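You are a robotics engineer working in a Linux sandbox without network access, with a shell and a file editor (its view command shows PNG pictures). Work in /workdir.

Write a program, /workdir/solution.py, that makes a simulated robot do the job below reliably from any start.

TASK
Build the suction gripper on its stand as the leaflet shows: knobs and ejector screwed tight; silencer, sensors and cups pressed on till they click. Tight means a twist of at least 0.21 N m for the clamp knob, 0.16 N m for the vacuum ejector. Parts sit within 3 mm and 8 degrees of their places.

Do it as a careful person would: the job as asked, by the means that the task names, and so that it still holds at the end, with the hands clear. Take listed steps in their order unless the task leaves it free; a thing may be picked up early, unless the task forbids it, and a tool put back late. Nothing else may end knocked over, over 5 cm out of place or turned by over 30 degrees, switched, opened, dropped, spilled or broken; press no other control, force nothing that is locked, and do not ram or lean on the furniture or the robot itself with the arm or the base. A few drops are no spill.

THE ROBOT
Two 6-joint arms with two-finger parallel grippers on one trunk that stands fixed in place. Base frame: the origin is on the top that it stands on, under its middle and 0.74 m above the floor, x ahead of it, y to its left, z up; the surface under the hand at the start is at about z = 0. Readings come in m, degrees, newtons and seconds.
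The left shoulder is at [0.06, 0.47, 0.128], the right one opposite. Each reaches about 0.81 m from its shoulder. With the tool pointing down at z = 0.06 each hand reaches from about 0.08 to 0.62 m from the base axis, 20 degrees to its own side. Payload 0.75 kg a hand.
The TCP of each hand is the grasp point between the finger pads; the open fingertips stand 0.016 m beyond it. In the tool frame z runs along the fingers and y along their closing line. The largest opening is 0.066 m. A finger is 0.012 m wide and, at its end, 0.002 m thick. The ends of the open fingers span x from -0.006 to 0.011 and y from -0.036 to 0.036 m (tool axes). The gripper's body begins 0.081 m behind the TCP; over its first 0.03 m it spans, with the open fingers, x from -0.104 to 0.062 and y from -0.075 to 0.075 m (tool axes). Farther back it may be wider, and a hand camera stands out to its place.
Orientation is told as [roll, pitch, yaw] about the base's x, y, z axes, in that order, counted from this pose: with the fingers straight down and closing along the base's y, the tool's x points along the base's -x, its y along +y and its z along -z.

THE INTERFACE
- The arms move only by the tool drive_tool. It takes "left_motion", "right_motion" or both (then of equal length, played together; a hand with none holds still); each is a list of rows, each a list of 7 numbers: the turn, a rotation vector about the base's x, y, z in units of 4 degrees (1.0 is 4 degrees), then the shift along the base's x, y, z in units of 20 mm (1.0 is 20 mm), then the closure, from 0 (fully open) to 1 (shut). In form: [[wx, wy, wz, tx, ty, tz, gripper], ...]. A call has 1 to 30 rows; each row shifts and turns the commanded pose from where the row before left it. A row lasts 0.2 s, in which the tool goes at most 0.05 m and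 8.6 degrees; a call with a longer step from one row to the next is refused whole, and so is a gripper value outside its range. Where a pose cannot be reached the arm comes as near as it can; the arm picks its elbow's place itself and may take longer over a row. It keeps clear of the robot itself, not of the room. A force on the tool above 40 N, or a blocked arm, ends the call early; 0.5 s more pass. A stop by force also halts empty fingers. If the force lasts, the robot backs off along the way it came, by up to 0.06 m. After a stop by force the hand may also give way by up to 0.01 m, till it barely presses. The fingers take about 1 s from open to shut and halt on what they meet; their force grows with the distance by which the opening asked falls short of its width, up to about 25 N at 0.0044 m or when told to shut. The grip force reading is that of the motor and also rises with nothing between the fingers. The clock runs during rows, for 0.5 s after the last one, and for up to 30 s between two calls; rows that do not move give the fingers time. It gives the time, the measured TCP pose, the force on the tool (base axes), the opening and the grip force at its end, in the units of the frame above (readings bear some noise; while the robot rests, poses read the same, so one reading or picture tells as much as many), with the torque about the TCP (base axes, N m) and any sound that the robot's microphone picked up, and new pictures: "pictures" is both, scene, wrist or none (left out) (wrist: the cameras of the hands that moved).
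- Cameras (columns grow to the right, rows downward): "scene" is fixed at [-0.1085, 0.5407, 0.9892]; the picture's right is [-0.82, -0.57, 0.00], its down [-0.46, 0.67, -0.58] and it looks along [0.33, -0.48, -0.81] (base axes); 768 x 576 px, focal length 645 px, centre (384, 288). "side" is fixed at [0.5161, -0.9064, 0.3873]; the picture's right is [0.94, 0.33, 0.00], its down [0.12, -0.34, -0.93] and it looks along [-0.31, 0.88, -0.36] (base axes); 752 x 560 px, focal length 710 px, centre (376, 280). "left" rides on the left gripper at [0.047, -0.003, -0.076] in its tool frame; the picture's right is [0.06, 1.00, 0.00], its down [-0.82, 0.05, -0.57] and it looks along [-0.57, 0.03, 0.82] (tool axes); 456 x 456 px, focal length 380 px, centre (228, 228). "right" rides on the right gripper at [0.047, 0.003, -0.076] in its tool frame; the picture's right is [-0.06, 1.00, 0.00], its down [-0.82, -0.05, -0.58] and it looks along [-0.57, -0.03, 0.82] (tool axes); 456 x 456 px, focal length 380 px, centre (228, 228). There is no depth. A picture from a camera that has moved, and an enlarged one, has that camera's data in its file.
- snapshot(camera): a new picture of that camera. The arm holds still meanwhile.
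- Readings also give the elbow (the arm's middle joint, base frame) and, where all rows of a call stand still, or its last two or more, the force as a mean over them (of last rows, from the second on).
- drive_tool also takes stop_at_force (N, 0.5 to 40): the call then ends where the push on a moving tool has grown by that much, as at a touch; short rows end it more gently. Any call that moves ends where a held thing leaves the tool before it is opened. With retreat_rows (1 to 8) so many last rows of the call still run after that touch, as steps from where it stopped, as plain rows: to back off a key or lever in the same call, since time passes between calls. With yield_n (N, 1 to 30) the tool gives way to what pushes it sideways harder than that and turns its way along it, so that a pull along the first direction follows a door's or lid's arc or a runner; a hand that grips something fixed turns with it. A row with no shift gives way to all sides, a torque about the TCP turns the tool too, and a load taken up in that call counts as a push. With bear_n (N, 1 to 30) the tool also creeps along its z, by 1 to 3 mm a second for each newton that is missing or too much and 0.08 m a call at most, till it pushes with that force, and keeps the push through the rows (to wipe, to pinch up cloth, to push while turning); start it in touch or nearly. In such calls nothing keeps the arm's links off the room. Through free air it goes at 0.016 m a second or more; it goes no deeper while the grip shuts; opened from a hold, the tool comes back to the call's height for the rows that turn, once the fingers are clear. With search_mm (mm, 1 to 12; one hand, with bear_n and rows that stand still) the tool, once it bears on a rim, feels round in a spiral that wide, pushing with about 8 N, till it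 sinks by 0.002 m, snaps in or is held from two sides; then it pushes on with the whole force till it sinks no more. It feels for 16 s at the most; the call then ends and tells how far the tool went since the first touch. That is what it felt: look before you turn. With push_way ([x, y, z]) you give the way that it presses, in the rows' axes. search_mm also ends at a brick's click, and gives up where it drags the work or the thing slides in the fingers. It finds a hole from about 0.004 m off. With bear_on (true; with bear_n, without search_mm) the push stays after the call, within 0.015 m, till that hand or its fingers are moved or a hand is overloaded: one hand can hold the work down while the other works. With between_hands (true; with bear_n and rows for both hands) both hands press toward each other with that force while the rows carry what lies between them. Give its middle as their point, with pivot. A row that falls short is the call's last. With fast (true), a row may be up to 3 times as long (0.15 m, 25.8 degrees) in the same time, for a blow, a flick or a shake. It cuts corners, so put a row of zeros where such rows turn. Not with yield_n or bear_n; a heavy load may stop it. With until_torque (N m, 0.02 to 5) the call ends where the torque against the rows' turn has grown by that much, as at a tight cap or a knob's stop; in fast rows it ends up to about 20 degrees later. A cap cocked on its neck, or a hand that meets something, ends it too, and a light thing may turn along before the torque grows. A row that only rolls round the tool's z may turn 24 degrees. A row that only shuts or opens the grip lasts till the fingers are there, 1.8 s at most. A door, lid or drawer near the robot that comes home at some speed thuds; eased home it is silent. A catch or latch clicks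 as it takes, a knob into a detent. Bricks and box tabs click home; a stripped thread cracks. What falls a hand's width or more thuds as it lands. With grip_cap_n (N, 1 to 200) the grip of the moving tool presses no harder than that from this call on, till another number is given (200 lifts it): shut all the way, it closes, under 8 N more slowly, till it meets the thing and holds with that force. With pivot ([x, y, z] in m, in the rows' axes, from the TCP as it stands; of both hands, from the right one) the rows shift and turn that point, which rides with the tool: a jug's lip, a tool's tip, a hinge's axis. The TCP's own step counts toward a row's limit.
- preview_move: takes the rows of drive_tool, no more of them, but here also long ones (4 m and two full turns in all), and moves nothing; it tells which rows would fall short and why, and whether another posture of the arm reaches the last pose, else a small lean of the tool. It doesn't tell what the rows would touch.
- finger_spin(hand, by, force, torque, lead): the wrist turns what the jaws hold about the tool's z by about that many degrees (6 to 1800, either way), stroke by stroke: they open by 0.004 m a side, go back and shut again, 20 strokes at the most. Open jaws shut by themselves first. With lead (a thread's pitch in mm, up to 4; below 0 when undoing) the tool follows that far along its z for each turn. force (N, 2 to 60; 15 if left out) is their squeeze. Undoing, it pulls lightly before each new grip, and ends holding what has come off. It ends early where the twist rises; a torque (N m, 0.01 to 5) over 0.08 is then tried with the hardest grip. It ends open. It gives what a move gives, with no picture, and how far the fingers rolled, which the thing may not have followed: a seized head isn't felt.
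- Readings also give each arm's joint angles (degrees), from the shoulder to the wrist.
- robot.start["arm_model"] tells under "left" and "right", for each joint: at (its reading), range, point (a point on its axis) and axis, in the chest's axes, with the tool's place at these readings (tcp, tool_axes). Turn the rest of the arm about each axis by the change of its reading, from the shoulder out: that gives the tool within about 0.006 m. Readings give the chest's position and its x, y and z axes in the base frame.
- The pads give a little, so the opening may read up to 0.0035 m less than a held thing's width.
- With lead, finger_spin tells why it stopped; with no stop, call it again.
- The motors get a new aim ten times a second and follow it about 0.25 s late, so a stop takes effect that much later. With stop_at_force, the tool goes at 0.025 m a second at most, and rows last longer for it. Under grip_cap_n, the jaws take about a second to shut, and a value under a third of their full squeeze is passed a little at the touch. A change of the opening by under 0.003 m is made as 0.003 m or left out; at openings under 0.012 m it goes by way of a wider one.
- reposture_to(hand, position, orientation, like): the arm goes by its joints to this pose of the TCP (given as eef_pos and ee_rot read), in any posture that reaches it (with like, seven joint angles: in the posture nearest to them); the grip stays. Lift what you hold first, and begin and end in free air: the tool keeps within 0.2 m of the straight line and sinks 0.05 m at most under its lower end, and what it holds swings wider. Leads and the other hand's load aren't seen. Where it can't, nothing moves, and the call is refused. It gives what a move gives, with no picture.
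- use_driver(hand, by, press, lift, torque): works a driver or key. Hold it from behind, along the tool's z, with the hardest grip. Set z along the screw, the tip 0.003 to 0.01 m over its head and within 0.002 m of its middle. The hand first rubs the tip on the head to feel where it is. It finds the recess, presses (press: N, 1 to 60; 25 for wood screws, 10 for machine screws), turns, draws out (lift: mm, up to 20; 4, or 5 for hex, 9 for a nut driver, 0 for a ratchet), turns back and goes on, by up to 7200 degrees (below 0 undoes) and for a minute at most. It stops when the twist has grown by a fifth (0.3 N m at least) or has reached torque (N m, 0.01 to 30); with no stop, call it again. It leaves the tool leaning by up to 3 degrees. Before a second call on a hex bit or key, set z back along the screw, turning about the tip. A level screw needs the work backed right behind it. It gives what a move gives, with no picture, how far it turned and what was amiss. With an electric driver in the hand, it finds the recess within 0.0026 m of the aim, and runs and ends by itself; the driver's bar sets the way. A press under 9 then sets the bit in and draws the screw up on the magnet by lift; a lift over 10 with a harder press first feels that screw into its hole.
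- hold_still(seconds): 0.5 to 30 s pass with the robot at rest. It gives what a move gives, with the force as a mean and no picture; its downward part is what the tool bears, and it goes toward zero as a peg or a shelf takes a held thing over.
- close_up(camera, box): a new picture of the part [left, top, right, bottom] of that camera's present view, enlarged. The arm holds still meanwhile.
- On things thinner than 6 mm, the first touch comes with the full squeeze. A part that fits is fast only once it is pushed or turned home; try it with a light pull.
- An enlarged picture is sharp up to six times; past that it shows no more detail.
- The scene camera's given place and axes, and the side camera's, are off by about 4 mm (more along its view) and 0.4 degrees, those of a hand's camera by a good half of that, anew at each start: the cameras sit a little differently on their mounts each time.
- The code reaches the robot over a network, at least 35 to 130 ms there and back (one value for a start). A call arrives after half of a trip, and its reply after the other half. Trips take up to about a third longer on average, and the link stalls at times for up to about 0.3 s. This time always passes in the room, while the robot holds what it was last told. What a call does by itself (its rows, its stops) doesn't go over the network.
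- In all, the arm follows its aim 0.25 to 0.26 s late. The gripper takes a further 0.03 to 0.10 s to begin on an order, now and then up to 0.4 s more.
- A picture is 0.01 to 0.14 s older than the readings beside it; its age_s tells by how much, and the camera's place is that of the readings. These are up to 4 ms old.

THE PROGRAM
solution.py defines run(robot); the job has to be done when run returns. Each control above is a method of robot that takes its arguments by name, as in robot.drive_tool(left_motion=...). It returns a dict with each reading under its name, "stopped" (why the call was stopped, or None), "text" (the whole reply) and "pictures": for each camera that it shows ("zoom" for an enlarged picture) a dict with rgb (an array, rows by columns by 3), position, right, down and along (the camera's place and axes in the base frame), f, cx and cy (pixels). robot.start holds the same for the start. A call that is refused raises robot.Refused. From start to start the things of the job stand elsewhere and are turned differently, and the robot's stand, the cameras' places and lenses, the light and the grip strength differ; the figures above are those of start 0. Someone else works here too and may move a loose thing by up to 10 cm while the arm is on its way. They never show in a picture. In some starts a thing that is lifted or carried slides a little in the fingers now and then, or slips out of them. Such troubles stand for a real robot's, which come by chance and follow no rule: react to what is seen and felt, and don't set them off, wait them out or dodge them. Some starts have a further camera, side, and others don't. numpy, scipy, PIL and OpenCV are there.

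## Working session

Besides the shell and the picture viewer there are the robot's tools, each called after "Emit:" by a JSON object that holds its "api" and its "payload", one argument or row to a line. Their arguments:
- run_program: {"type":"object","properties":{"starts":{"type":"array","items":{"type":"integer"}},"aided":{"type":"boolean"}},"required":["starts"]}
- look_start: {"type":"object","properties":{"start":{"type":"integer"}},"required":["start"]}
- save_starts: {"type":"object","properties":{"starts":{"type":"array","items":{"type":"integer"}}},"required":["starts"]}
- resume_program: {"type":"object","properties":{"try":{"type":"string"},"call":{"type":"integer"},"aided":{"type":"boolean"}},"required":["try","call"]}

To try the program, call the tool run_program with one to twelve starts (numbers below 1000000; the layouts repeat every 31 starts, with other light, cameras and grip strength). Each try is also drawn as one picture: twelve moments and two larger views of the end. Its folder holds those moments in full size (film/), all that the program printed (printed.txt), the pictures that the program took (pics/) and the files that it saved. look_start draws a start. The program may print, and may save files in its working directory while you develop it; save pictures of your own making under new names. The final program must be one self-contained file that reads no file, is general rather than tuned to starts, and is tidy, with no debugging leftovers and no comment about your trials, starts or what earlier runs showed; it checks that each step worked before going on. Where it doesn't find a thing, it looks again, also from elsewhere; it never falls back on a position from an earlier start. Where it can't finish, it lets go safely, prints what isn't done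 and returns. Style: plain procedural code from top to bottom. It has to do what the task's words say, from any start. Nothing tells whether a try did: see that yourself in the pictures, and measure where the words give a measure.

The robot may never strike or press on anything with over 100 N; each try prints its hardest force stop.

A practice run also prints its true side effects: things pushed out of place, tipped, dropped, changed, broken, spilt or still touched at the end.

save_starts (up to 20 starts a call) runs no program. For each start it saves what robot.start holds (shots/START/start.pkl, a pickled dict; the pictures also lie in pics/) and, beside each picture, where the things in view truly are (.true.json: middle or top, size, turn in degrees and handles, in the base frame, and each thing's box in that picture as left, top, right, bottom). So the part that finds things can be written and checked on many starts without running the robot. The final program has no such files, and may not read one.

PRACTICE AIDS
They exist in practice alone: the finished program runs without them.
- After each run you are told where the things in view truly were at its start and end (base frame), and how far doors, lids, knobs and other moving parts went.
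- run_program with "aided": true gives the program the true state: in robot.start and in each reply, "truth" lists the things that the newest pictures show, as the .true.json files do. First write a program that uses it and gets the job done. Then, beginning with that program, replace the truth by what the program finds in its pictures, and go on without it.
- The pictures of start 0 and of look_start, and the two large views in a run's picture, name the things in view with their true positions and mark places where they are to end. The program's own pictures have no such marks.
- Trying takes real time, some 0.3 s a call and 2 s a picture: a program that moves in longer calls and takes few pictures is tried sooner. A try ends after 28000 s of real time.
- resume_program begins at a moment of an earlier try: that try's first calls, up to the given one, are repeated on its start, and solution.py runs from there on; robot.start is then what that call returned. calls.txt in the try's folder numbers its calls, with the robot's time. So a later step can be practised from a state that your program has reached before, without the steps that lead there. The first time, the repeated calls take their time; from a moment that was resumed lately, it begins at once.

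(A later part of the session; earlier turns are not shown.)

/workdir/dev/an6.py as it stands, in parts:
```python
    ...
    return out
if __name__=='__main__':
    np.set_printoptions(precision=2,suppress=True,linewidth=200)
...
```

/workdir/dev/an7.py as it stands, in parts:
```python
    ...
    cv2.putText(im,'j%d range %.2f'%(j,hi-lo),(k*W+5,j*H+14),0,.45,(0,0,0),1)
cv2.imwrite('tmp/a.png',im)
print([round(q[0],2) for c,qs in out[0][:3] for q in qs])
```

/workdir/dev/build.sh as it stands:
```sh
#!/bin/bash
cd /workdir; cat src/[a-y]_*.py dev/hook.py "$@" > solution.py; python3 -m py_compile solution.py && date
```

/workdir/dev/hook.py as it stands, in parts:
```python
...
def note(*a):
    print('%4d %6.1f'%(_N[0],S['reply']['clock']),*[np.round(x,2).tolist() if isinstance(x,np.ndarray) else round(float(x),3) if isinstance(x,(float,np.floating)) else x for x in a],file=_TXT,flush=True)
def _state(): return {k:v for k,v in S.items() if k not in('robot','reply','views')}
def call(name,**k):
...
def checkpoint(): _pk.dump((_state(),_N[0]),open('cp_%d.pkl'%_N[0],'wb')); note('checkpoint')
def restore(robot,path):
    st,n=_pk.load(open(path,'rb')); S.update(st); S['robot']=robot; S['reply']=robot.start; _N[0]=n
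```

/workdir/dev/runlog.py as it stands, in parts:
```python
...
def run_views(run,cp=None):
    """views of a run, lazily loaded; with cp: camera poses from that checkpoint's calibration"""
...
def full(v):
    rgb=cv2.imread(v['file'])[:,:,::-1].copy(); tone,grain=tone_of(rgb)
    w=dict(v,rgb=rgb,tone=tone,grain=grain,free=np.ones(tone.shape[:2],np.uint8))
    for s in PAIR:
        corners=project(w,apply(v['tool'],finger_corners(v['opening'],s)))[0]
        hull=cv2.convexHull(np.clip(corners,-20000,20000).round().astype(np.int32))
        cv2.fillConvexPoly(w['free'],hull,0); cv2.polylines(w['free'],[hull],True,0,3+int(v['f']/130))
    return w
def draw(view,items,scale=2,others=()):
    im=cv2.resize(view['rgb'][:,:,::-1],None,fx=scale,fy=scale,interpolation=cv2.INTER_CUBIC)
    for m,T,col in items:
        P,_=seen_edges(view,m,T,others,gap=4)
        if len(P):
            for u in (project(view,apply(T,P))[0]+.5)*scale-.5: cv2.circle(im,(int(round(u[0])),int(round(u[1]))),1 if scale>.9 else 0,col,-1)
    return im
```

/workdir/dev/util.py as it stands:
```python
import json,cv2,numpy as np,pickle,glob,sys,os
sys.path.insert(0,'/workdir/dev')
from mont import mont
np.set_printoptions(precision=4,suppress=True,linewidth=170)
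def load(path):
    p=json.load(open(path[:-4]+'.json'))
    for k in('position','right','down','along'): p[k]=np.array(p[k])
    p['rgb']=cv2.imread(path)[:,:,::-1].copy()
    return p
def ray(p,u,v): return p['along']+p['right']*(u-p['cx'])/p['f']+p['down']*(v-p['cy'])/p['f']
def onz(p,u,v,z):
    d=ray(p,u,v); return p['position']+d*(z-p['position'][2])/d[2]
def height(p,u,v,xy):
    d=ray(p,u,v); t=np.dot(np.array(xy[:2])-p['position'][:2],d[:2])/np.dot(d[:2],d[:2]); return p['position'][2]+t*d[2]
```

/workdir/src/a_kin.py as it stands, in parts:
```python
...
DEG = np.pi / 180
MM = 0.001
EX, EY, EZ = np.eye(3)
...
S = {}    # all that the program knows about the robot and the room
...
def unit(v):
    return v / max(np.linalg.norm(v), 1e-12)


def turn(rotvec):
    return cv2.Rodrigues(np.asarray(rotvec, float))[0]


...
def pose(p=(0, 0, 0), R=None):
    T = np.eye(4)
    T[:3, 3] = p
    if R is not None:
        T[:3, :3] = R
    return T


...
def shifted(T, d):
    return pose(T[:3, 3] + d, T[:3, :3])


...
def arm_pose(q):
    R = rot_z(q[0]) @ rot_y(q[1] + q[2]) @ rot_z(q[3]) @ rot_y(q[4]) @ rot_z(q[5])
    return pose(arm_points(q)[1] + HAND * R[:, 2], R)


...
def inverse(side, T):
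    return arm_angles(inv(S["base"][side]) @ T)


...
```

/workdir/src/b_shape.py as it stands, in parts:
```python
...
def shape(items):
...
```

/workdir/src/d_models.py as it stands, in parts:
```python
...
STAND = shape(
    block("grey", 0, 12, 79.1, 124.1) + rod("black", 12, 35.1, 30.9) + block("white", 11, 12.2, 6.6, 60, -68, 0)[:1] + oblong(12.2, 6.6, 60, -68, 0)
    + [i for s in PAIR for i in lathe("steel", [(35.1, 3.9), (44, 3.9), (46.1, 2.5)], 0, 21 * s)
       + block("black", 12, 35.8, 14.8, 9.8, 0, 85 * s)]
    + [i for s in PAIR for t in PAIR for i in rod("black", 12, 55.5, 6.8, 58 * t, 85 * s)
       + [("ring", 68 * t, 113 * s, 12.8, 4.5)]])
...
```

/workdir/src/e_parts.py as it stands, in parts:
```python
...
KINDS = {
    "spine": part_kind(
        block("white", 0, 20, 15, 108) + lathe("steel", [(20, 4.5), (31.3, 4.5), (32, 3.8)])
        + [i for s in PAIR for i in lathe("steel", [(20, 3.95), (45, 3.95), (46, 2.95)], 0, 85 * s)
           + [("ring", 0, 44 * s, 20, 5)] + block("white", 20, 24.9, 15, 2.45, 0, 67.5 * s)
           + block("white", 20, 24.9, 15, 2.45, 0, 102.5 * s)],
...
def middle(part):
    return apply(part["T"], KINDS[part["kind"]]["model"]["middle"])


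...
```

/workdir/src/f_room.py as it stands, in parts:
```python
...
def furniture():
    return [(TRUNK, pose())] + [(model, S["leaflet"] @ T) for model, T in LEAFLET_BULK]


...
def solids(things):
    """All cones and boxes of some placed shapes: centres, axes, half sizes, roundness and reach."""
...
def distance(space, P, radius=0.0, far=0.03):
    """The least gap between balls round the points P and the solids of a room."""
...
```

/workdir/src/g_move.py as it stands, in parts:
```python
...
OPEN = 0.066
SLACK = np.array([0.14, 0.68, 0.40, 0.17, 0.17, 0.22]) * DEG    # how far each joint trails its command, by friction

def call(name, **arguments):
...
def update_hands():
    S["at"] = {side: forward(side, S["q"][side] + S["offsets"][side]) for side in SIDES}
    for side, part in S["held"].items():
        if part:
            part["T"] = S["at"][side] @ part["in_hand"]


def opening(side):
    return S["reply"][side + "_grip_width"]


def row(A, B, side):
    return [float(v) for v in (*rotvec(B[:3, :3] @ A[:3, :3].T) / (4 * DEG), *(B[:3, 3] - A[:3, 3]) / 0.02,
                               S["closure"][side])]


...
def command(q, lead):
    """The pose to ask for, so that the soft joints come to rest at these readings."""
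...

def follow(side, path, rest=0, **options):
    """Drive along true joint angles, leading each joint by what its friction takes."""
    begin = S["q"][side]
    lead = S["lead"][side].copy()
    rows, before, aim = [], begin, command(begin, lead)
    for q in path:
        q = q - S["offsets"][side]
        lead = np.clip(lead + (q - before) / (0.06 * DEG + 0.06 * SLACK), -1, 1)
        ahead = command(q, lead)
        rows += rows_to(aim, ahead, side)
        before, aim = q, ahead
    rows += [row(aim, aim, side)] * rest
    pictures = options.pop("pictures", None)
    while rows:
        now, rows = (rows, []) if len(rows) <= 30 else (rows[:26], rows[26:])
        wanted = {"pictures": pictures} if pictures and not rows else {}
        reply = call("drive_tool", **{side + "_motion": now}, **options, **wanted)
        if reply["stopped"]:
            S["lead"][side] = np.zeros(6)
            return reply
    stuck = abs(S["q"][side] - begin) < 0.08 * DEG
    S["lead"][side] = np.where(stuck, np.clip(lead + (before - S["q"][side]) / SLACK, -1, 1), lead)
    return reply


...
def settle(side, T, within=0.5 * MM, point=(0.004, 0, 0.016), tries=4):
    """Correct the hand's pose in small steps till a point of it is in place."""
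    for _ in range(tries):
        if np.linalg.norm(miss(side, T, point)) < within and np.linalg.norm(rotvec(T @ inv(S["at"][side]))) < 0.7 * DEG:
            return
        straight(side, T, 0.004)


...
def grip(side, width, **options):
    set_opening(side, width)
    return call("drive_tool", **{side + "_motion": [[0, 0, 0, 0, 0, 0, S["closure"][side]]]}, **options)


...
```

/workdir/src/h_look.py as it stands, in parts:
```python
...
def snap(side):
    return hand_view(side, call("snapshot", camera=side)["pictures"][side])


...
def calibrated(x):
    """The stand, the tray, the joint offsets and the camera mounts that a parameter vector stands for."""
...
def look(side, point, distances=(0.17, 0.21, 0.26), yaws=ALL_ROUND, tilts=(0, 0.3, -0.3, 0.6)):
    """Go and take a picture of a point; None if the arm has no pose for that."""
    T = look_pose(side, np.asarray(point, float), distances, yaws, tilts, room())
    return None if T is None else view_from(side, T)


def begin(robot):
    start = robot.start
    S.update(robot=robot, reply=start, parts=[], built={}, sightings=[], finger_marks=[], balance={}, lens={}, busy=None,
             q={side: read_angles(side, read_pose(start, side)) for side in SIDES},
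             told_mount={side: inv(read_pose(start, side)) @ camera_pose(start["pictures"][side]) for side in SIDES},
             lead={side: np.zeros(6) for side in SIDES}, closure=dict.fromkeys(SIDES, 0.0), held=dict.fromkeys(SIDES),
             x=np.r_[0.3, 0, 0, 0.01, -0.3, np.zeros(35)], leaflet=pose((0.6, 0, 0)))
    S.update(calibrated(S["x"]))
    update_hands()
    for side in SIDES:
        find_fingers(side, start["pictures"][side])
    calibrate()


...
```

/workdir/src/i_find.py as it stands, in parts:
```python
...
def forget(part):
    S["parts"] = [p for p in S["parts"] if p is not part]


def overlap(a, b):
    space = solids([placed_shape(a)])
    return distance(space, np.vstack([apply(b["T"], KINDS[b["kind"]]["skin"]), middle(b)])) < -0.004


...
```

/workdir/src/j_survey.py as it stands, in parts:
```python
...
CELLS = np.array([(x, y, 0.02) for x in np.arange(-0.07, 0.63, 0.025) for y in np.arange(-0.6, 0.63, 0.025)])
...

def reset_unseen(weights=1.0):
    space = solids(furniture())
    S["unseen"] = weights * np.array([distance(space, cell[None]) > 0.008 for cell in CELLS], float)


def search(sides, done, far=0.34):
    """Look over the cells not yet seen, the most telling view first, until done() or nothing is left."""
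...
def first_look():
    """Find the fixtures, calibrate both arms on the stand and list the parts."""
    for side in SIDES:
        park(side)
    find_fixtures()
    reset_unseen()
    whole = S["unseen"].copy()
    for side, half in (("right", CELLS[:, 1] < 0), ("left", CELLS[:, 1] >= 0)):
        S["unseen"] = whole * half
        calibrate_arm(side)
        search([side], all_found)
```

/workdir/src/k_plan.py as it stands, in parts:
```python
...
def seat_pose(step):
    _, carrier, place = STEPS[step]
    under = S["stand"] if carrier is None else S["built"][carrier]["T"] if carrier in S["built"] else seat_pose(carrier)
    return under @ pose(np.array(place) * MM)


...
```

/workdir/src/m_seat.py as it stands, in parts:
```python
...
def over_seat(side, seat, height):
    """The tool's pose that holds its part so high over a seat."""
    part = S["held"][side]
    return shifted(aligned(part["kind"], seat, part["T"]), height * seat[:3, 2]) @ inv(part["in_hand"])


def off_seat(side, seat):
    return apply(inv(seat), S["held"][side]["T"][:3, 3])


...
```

```bash
cd /workdir && sed -n '1,3p;126,131p' runs/008_start4/calls.txt | cut -c1-200; python3 - <<'E'
s=open('src/g_move.py').read()
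s=s.replace('SLACK = np.array([0.14, 0.68, 0.40, 0.17, 0.17, 0.22]) * DEG','SLACK = np.array([0.12, 0.68, 0.33, 0.08, 0.14, 0.16]) * DEG')
s=s.replace('''    begin = S["q"][side]
    lead = S["lead"][side].copy()
''','''    begin = S["q"][side]
    scatter = 0.3 * np.clip(S["aim"][side] - begin, -0.3 * DEG, 0.3 * DEG)
    lead = S["lead"][side].copy()
''')
s=s.replace('rows, before, aim = [], begin, command(begin, lead)','rows, before, aim = [], begin, command(begin + scatter, lead)')
s=s.replace('(0.06 * DEG + 0.06 * SLACK)','(0.25 * DEG + 0.3 * SLACK)')
s=s.replace('''    pictures = options.pop("pictures", None)
''','''    S["aim"][side] = before
    pictures = options.pop("pictures", None)
''')
open('src/g_move.py','w').write(s)
s=open('src/h_look.py').read()
s=s.replace('''    S.update(calibrated(S["x"]))
    update_hands()
    for side''','''    S.update(calibrated(S["x"]), aim=dict(S["q"]))
    update_hands()
    for side''')
open('src/h_look.py','w').write(s)
s=open('dev/hook.py').read()
s=s.replace("S['reply']=robot.start; _N[0]=n","S['reply']=robot.start if 'left_eef_pos' in robot.start else st['last']; _N[0]=n; S.setdefault('aim',dict(S['q']))")
s=s.replace("def _state(): return {k:v for k,v in S.items() if k not in('robot','reply','views')}","def _state(): return dict({k:v for k,v in S.items() if k not in('robot','reply','views')},last={k:v for k,v in S['reply'].items() if k!='pictures'})")
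s+='''def told(r):
    import re
    return ' | '.join(l for l in r['text'].split('\\n') if not re.match(r'(left_|right_|chest|clock|truth)',l))[:600]
'''
open('dev/hook.py','w').write(s)
E
cat > dev/exp7.py <<'E'
def run(robot):
  try:
    restore(robot,'/workdir/runs/008_start4/cp_128.pkl'); side='left'; seat=seat_pose(3); part=S['held'][side]
    r=call('drive_tool',left_motion=[[0,0,0,0,0,0,1]]*2,bear_n=6,search_mm=3,push_way=[0,0,-1])
    note('search',off_seat(side,seat)*1000,r['left_force'],told(r), list(r.keys()))
    for k in range(5):
        r=call('finger_spin',hand=side,by=720,torque=0.3,lead=1.25)
        note('spin',off_seat(side,seat)*1000,opening(side),r['left_force'],r['left_wrist_torque'],S['q'][side]/DEG,told(r))
        snap(side)
        if r['stopped'] : break
  except Exception: note(_tb.format_exc())
E
dev/build.sh dev/exp7.py
```

```text
1 3.9 s drive_tool
2 6.7 s drive_tool
3 6.8 s snapshot
126 247.9 s close_up
127 248.8 s drive_tool
128 249.7 s drive_tool
129 250.6 s drive_tool
130 252.2 s drive_tool
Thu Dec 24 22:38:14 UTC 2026
```

Emit:
{"api": "resume_program", "payload": {
  "try": "008_start4",
  "call": 128,
  "aided": true
}}

```text
start 4: the program ran to its end; ended at 493 s after 9 calls; force stops 0; side effects: none; picture: runs/010_start4/film.png
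truly, at the start (base frame, m): tool spine middle [0.141, 0.166, 0.023], turned -96.0 degrees; cross arm middle [0.356, 0.445, 0.025], turned 104.0 degrees; stem spring middle [0.43, -0.295, 0.013], turned -7.0 degrees; stem spring middle [0.45, -0.22, 0.013], turned 83.0 degrees; cross arm middle [0.306, 0.289, 0.025], turned 95.0 degrees; stem spring middle [0.393, 0.08, 0.013], turned 17.0 degrees; stem spring middle [0.39, -0.233, 0.013], turned 142.0 degrees; clamp knob middle [0.459, 0.287, 0.01], turned 54.0 degrees; pan sensor middle [0.391, -0.052, 0.008], turned 60.0 degrees; suction cup middle [0.287, -0.232, 0.026], turned -82.0 degrees; suction cup middle [0.157, -0.342, 0.012], turned -71.0 degrees; clamp knob middle [0.344, 0.53, 0.01], turned 110.0 degrees; pan sensor middle [0.454, -0.107, 0.008], turned -113.0 degrees; suction cup middle [0.26, 0.064, 0.024], turned 88.0 degrees; suction cup middle [0.251, -0.008, 0.024], turned -154.0 degrees; vacuum ejector middle [0.432, 0.164, 0.014], turned -83.0 degrees
truly, at the end (base frame, m): tool spine middle [0.27, 0.11, 0.059], turned -91.0 degrees; cross arm middle [0.271, 0.195, 0.081], turned 87.0 degrees; stem spring middle [0.43, -0.295, 0.013], turned -7.0 degrees; stem spring middle [0.45, -0.22, 0.013], turned 83.0 degrees; cross arm middle [0.269, 0.025, 0.081], turned 89.0 degrees; stem spring middle [0.393, 0.08, 0.013], turned 17.0 degrees; stem spring middle [0.39, -0.233, 0.013], turned 142.0 degrees; clamp knob middle [0.271, 0.195, 0.078], turned 51.0 degrees; pan sensor middle [0.391, -0.052, 0.008], turned 60.0 degrees; suction cup middle [0.287, -0.232, 0.026], turned -82.0 degrees; suction cup middle [0.157, -0.342, 0.012], turned -71.0 degrees; clamp knob middle [0.344, 0.53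, 0.01], turned 110.0 degrees; pan sensor middle [0.454, -0.107, 0.008], turned -113.0 degrees; suction cup middle [0.26, 0.064, 0.024], turned 89.0 degrees; suction cup middle [0.251, -0.008, 0.024], turned -154.0 degrees; vacuum ejector middle [0.432, 0.164, 0.014], turned -83.0 degrees
```

```bash
cd /workdir; d=$(ls -d runs/010*); echo $d; cat $d/notes.txt
```

```text
runs/010_start4
 129  252.4 STOPPED drive_tool stopped in row 2 (left hand): it sank and bears again, or is held from two sides; the commanded pose is now the measured one
 129  252.4 search [0.78, -0.35, 6.67] [0.1, -0.1, 0.8] left joints allow a turn about the tool's z of: [170.0, -170.0] | the left tool went since the first touch: [0.0001, 0.0, -0.0054] | stopped in row 2 (left hand): it sank and bears again, or is held from two sides; the commanded pose is now the measured one ['stopped', 'text', 'clock', 'left_eef_pos', 'left_ee_rot', 'left_force', 'left_mean force', 'left_wrist_torque', 'left_grip_width', 'left_grasp_force', 'left_joint angles', 'left_elbow', 'right_eef_pos', 'right_ee_rot', 'right_force', 'right_mean force', 'right_wrist_torque', 'right_grip_width', 'right_grasp_force', 'right_joint angles', 'right_elbow', "left joints allow a turn about the tool's z of", 'the left tool went since the first touch', 'chest position', 'chest axes', 'stopped in row 2 (left hand)', 'truth', 'pictures']
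 130  305.4 spin [1.17, 0.04, 3.27] 0.045 [0.9, -1.1, -0.8] [0.0, -0.04, 0.03] [-48.81, 1.08, 114.68, -9.31, 63.38, -3.18] fingers rolled: 720.0 | strokes: 6
 132  366.8 spin [0.09, -1.06, -1.68] 0.066 [0.9, -1.1, -0.1] [0.02, -0.03, 0.01] [-49.11, 1.46, 115.25, -9.27, 62.28, -6.18] fingers rolled: 720.0 | strokes: 6
 134  421.6 spin [0.79, -0.64, -2.94] 0.045 [-2.0, 2.0, -0.4] [-0.01, -0.1, -0.03] [-49.02, 1.68, 115.25, -9.22, 62.2, -8.83] fingers rolled: 720.0 | strokes: 6
 136  492.5 STOPPED finger_spin the twist at the wrist rose to the torque asked for
 136  492.5 spin [-2.7, -2.45, -8.48] 0.066 [-0.5, 1.2, -0.6] [-0.08, -0.02, 0.04] [-49.67, 1.45, 116.76, -9.27, 59.96, -12.57] fingers rolled: 220.0 | strokes: 5 | stopped: the twist at the wrist rose to the torque asked for
```

```bash
cd /workdir
sed -n 18,42p runs/008_start0/notes.txt | cut -c1-150; cat > dev/show.py <<'E'
from runlog import *
import sys
def overlay(run,n,scale=2):
    out=[]; V=run_views(run)
    for i,v in enumerate(V):
        if v['n'] in n:
            w=full(v); parts=v['parts']
            items=[(STAND,v['fx']['stand'],(0,255,255))]+[(KINDS[p['kind']]['model'],p['T'],(255,0,255)) for p in parts]
            im=draw(w,items,scale); cv2.putText(im,'%d'%v['n'],(4,20),0,.7,(0,255,0),2); out.append(im)
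    return out
if __name__=='__main__':
    ims=overlay(sys.argv[1],list(map(int,sys.argv[3:])),float(sys.argv[2])); c=int(1900//ims[0].shape[1])
    c=min(c,len(ims)); ims+=[0*ims[0]]*(-len(ims)%c); cv2.imwrite('tmp/a.png',np.vstack([np.hstack(ims[i:i+c]) for i in range(0,len(ims),c)]))
E
python3 dev/show.py runs/008_start0 1.35 72 84 86 96 107 109
```

```text
  49  156.4 checkpoint
  49  156.4 plan 0 spine ('left', np.float64(0.0), 0.008, np.float64(1.29), False)
  50  162.2 examine spine [187.72, 281.88, 23.64] 0.2 merit 0.628 agree 0.833 moved [2.28, -0.1, 0.58]
  51  163.7 closer 0.772 [-0.41, -0.06, -0.36] (np.float64(0.5), np.float64(0.39285714285714285))
  57  168.8 grasp miss [0.47, -0.03, -0.4] [-0.7, 3.2, -1.7]
  58  169.9 gripped 29.7 25.5 [0.98, 0.63, -0.81]
  59  171.3 feel spine agree 0.793 shift [0.59, -0.03, 0.29] turn [-0.47, 0.01, -0.5]
  59  171.3 checkpoint
  60  174.3 feel spine agree 0.721 shift [0.18, -0.04, 0.01] turn [0.23, -0.01, 0.02]
  60  174.3 seat 0.993 113 [0.22, -0.01, -0.13] [0.08, 0.03, -0.06]
  61  175.6 at 12 [0.66, -0.55, 22.58]
  62  176.9 at 6 [0.43, -0.55, 15.39]
  62  176.9 feel spine agree 0.721 shift [0.05, 0.0, -0.08] turn [-0.01, 0.03, -0.0]
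  62  176.9 seat 0.984 114 [-0.05, -0.1, 0.01] [0.11, 0.06, -0.06]
  63  177.8 at 4.0 [0.63, -0.34, 14.41] 0.105
  64  178.5 at 2.5 [-0.07, 0.78, 12.88] 0.269
  65  179.2 at 1.5 [1.05, 0.62, 10.72] 0.222
  66  180.0 at 1.0 [-0.53, -0.28, 9.99] 0.34
  67  180.7 at 1.0 [0.69, 0.32, 10.93] 0.135
  68  181.5 at 1.0 [-0.54, 0.26, 12.45] 0.186
  68  181.5 checkpoint
  69  182.4 lower 7.0 [-0.67, -1.36, 9.98] [-0.8, 1.9, 8.9]
  70  184.0 lower -2.0 [-0.21, -2.8, 9.49] [-2.1, 3.2, 19.2]
  72  186.9 inspect 0.343 [-0.86, 0.42, 1.78] [-0.95, 0.07, -0.11]
  72  186.9 checkpoint
```

View /workdir/tmp/a.png

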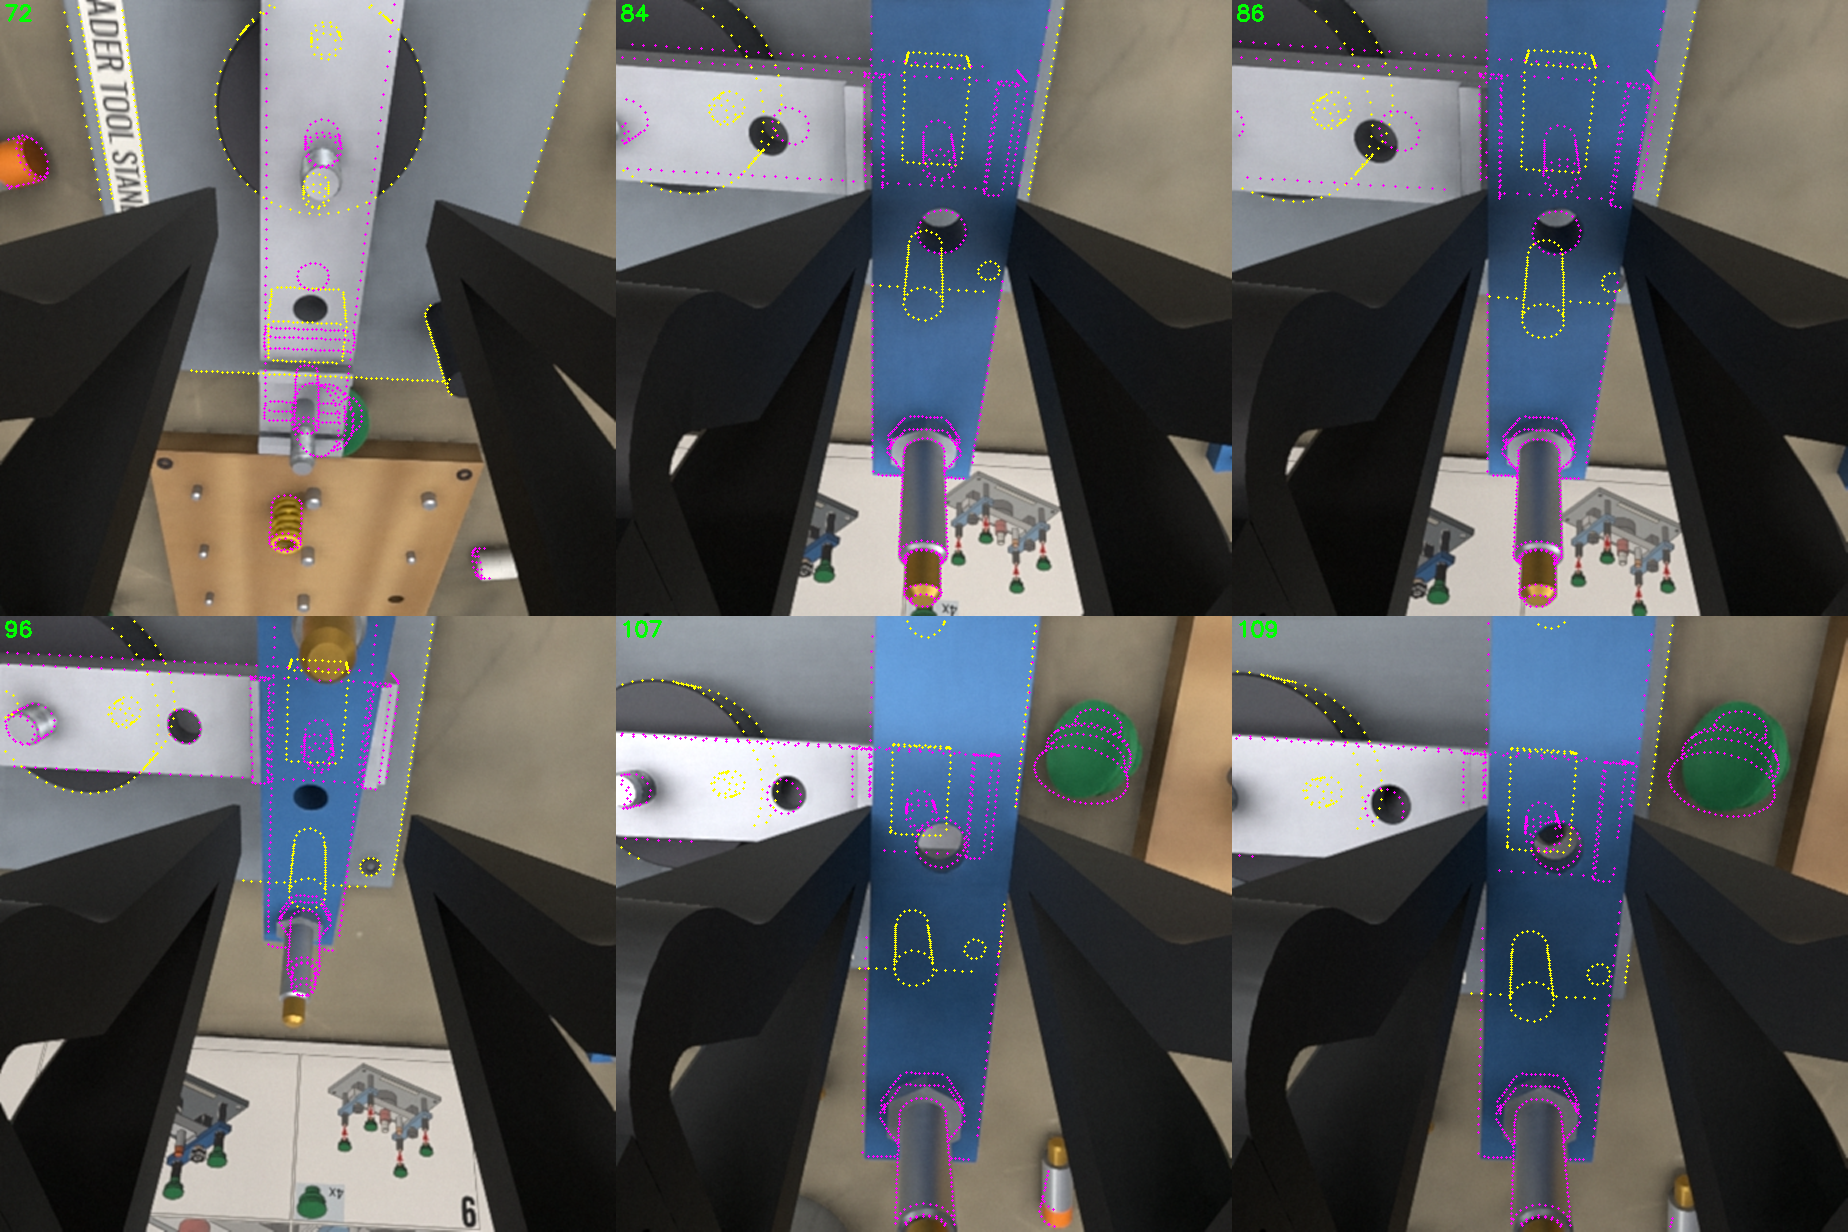

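```bash
cd /workdir && python3 - <<'E'
s=open('src/g_move.py').read()
s=s.replace('''def follow(''','''def drive(side, rows, **options):
    """Play rows on one arm. Raises an error if the hand loses what it holds."""
    reply = call("drive_tool", **{side + "_motion": rows}, **options)
    if reply["stopped"]:
        S["lead"][side], S["aim"][side] = np.zeros(6), S["q"][side]
    part = S["held"][side]
    if part and S["closure"][side] == 1 and opening(side) < 0.4 * KINDS[part["kind"]]["width"]:
        S["held"][side] = None
        lose(part)
        raise RuntimeError("the %s slipped out of the hand" % part["kind"])
    return reply


def follow(''')
s=s.replace('''        reply = call("drive_tool", **{side + "_motion": now}, **options, **wanted)
        if reply["stopped"]:
            S["lead"][side] = np.zeros(6)
            return reply
''','''        reply = drive(side, now, **options, **wanted)
        if reply["stopped"]:
            raise RuntimeError("the %s arm was stopped: %s" % (side, reply["stopped"]))
''')
s=s.replace('''    return call("drive_tool", **{side + "_motion": [[0, 0, 0, 0, 0, 0, S["closure"][side]]]}, **options)
''','''    return drive(side, [row(pose(), pose(), side)], **options)


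def roll(side, by, step=23 * DEG, **options):
    """Turn the hand about its own axis. Gives the angle turned and whether the turn was stopped."""
    begin, n = S["q"][side][5], int(abs(by) / step) + 1
    one = row(pose(), pose(R=turn(arm_pose(S["q"][side])[:3, 2] * by / n)), side)
    stopped = drive(side, [one] * n, **options)["stopped"]
    S["aim"][side] = S["q"][side]
    return S["q"][side][5] - begin, bool(stopped)


def push(side, way, force, **options):
    """Bear on something along a true direction."""
    q = inverse(side, shifted(S["at"][side], 0.004 * way)) - S["offsets"][side]
    told_way = unit(arm_pose(q)[:3, 3] - arm_pose(S["q"][side])[:3, 3])
    reply = drive(side, [row(pose(), pose(), side)] * options.pop("rows", 2), bear_n=force,
                  push_way=told_way.tolist(), **options)
    S["lead"][side], S["aim"][side] = np.zeros(6), S["q"][side]
    return reply
''')
open('src/g_move.py','w').write(s)
s=open('src/i_find.py').read()
s=s.replace('''def overlap(''','''def lose(part):
    """Forget a part that is not where it was thought to be, and mark the bench round there for a new look."""
    forget(part)
    far = np.linalg.norm((CELLS - middle(part))[:, :2], axis=1)
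    S["unseen"] = np.maximum(S["unseen"], S["open_cells"] * 6 * np.exp(-(far / 0.11) ** 2))


def overlap(''')
open('src/i_find.py','w').write(s)
s=open('src/j_survey.py').read()
s=s.replace('''def reset_unseen(weights=1.0):
    space = solids(furniture())
    S["unseen"] = weights * np.array([distance(space, cell[None]) > 0.008 for cell in CELLS], float)


''','')
s=s.replace('''    reset_unseen()
    whole = S["unseen"].copy()
''','''    space = solids(furniture())
    S["open_cells"] = np.array([distance(space, cell[None]) > 0.008 for cell in CELLS], float)
''').replace('whole * half','S["open_cells"] * half')
open('src/j_survey.py','w').write(s)
E
cat > dev/exp7.py <<'E'
def run(robot):
  try:
    restore(robot,'/workdir/runs/008_start4/cp_128.pkl'); side='left'; seat=seat_pose(3); part=S['held'][side]
    r=push(side,-EZ,6,search_mm=3)
    note('search',off_seat(side,seat)*1000,r['left_force'])
    start=off_seat(side,seat)[2]; turned=0; width=0.039
    tq=lambda:np.array(S['reply']['left_wrist_torque'])@arm_pose(S['q'][side])[:3,2]
    def regrip():
        grip(side,width)
        back=np.floor((S['q'][side][5]+162*DEG)/(60*DEG))*60*DEG
        roll(side,-back)
        goal=over_seat(side,seat,max(start-turned/2/np.pi*MM,0))
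        note('back',off_seat(side,seat)*1000,S['q'][side]/DEG,tq())
        settle(side,goal,0.8*MM,tries=3)
        grip(side,0)
        note('shut',off_seat(side,seat)*1000,opening(side),S['reply']['left_force'],tq())
    for k in range(12):
        by,stopped=roll(side,162*DEG-S['q'][side][5],until_torque=0.12)
        turned+=by
        note('roll',by/DEG,turned/DEG,off_seat(side,seat)*1000,opening(side),S['reply']['left_force'],tq(),S['q'][side]/DEG)
        if stopped: break
        regrip()
    checkpoint()
    regrip()
    for k in range(22):
        by,stopped=roll(side,4*DEG)
        note('small',by/DEG,opening(side),tq(),told(S['reply'])[50:])
  except Exception: note(_tb.format_exc())
E
dev/build.sh dev/exp7.py
```

```text
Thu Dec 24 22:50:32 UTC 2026
```

Emit:
{"api": "resume_program", "payload": {
  "try": "008_start4",
  "call": 128,
  "aided": true
}}

```text
start 4: the program ran to its end; ended at 364 s after 79 calls; force stops 0; side effects: st knob0 is still touched; picture: runs/011_start4/film.png
truly, at the start (base frame, m): tool spine middle [0.141, 0.166, 0.023], turned -96.0 degrees; cross arm middle [0.356, 0.445, 0.025], turned 104.0 degrees; stem spring middle [0.43, -0.295, 0.013], turned -7.0 degrees; stem spring middle [0.45, -0.22, 0.013], turned 83.0 degrees; cross arm middle [0.306, 0.289, 0.025], turned 95.0 degrees; stem spring middle [0.393, 0.08, 0.013], turned 17.0 degrees; stem spring middle [0.39, -0.233, 0.013], turned 142.0 degrees; clamp knob middle [0.459, 0.287, 0.01], turned 54.0 degrees; pan sensor middle [0.391, -0.052, 0.008], turned 60.0 degrees; suction cup middle [0.287, -0.232, 0.026], turned -82.0 degrees; suction cup middle [0.157, -0.342, 0.012], turned -71.0 degrees; clamp knob middle [0.344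, 0.53, 0.01], turned 110.0 degrees; pan sensor middle [0.454, -0.107, 0.008], turned -113.0 degrees; suction cup middle [0.26, 0.064, 0.024], turned 88.0 degrees; suction cup middle [0.251, -0.008, 0.024], turned -154.0 degrees; vacuum ejector middle [0.432, 0.164, 0.014], turned -83.0 degrees
truly, at the end (base frame, m): tool spine middle [0.27, 0.11, 0.059], turned -91.0 degrees; cross arm middle [0.272, 0.196, 0.081], turned 90.0 degrees; stem spring middle [0.43, -0.295, 0.013], turned -7.0 degrees; stem spring middle [0.45, -0.22, 0.013], turned 83.0 degrees; cross arm middle [0.269, 0.025, 0.081], turned 91.0 degrees; stem spring middle [0.393, 0.08, 0.013], turned 17.0 degrees; stem spring middle [0.39, -0.233, 0.013], turned 142.0 degrees; clamp knob middle [0.271, 0.195, 0.078], turned 36.0 degrees; pan sensor middle [0.391, -0.052, 0.008], turned 60.0 degrees; suction cup middle [0.287, -0.232, 0.026], turned -82.0 degrees; suction cup middle [0.157, -0.342, 0.012], turned -71.0 degrees; clamp knob middle [0.344, 0.53, 0.01], turned 110.0 degrees; pan sensor middle [0.454, -0.107, 0.008], turned -113.0 degrees; suction cup middle [0.26, 0.064, 0.024], turned 89.0 degrees; suction cup middle [0.251, -0.008, 0.024], turned -154.0 degrees; vacuum ejector middle [0.432, 0.164, 0.014], turned -83.0 degrees
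```

```bash
cd /workdir; d=$(ls -d runs/011*); echo $d; cat $d/notes.txt
```

```text
runs/011_start4
 129  252.6 STOPPED drive_tool stopped in row 2 (left hand): it sank and bears again, or is held from two sides; the commanded pose is now the measured one
 129  252.6 search [0.77, -0.36, 6.56] [-0.8, 1.2, 2.6]
 130  254.8 roll 163.378 163.378 [-1.27, 0.13, 6.12] 0.029 [0.4, -1.3, -4.7] -0.053 [-48.58, 1.9, 113.05, -9.91, 65.45, 161.62]
 132  259.3 back [-1.11, 2.42, 4.75] [-48.35, 2.59, 112.49, -10.3, 66.64, -136.56] 0.01
 136  262.7 shut [-0.81, 1.07, 4.41] 0.029 [-3.8, 3.8, 0.0] -0.007
 137  266.1 roll 298.423 461.8 [0.48, 0.37, 3.34] 0.029 [1.9, -2.0, 1.8] 0.003 [-49.44, 2.83, 112.46, -8.02, 65.92, 160.91]
 139  270.6 back [-0.35, -0.95, 0.57] [-49.06, 4.0, 111.57, -9.53, 66.92, -137.16] 0.022
 143  274.6 shut [0.28, 1.02, 4.95] 0.029 [-2.0, 1.9, 0.2] 0.024
 144  279.8 roll 296.786 758.586 [1.28, 0.5, 4.02] 0.029 [2.2, -1.1, 2.8] -0.048 [-49.42, 2.79, 112.36, -7.84, 65.98, 159.74]
 146  284.2 back [2.0, -0.87, 3.33] [-48.97, 3.57, 111.51, -9.14, 66.75, -138.46] 0.012
 150  287.7 shut [0.1, 0.16, 4.03] 0.029 [-1.7, 3.1, 0.3] 0.04
 151  291.1 roll 298.758 1057.344 [1.7, -0.25, 3.18] 0.028 [0.7, 0.4, -0.3] -0.046 [-49.13, 3.0, 112.27, -8.39, 65.85, 160.46]
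 153  295.6 back [1.25, -2.93, 0.88] [-48.98, 3.91, 111.59, -9.66, 66.24, -137.25] 0.043
 157  299.4 shut [0.75, 0.63, 3.58] 0.028 [-4.3, 5.6, 0.9] -0.001
 158  302.8 roll 297.998 1355.342 [1.6, 0.03, 2.64] 0.028 [0.9, 1.5, 4.3] 0.003 [-49.32, 3.02, 112.36, -8.04, 65.78, 160.55]
 160  307.2 back [1.34, -2.01, 1.67] [-49.11, 3.47, 111.98, -9.26, 65.9, -137.74] 0.014
 164  311.0 shut [0.6, 0.63, 1.9] 0.028 [-2.9, 4.9, 0.3] -0.035
 165  314.4 roll 297.992 1653.334 [1.09, 0.46, 0.79] 0.028 [1.0, 2.0, 4.9] -0.113 [-48.98, 2.85, 112.96, -8.66, 65.02, 160.62]
 167  319.0 back [1.25, -2.41, -1.27] [-48.7, 3.66, 112.36, -10.07, 65.19, -137.13] -0.012
 171  322.8 shut [-0.23, 0.51, 1.05] 0.028 [-1.9, 2.7, -0.1] 0.01
 172  327.1 roll 298.951 1952.285 [0.9, 0.16, 0.34] 0.028 [3.4, -1.6, 1.9] -0.053 [-49.24, 2.97, 112.91, -8.3, 65.05, 161.12]
 174  331.5 back [0.03, -0.93, -1.92] [-48.87, 3.79, 112.34, -9.79, 65.67, -137.18] -0.047
 178  335.1 shut [0.81, -1.06, 1.73] 0.028 [-1.4, 3.4, 0.2] 0.037
 179  339.0 STOPPED drive_tool stopped in row 12 (left hand): the torque grew by the amount asked; the commanded pose is now the measured one
 179  339.0 roll 226.811 2179.096 [1.7, 0.3, 2.12] 0.028 [-1.6, 1.7, 1.0] 0.309 [-48.9, 3.24, 112.19, -8.45, 66.44, 89.35]
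 179  339.0 checkpoint
 181  342.8 back [0.99, 4.08, 3.03] [-48.53, 3.76, 111.41, -9.13, 68.0, -151.7] -0.028
 185  346.4 shut [-0.28, 0.26, -0.17] 0.028 [4.2, -4.3, -0.1] -0.025
 186  347.2 small 1.413 0.028 -0.394 20.0, -20.0]
 187  348.0 small 4.118 0.028 -0.361 10.0, -30.0]
 188  348.8 small 3.318 0.028 -0.491 10.0, -30.0]
 189  349.6 small 3.561 0.028 -0.485 10.0, -40.0]
 190  350.4 small 4.026 0.028 -0.573 00.0, -40.0]
 191  351.2 small 4.121 0.028 -0.574 00.0, -40.0]
 192  352.0 small 3.608 0.028 -0.539 90.0, -50.0]
 193  352.8 small 4.619 0.029 -0.511 90.0, -50.0]
 194  353.6 small 5.458 0.028 -0.282 90.0, -60.0]
 195  354.4 small 3.869 0.028 -0.329 80.0, -60.0]
 196  355.2 small 3.537 0.028 -0.403 80.0, -60.0]
 197  356.0 small 4.176 0.028 -0.426 70.0, -70.0]
 198  356.9 small 3.686 0.027 -0.475 70.0, -70.0]
 199  357.6 small 2.698 0.027 -0.674 70.0, -80.0]
 200  358.6 small 5.643 0.027 -0.481 60.0, -80.0]
 201  359.4 small 3.29 0.028 -0.621 60.0, -90.0]
 202  360.2 small 6.263 0.027 -0.304 50.0, -90.0]
 203  361.0 small 2.855 0.027 -0.373 50.0, -90.0]
 204  361.8 small 4.94 0.026 -0.337 50.0, -100.0]
 205  362.7 small 1.204 0.026 -0.704 40.0, -100.0]
 206  363.5 small 3.099 0.026 -0.859 40.0, -110.0]
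 207  364.3 small 9.287 0.024 -0.151 30.0, -110.0]
```

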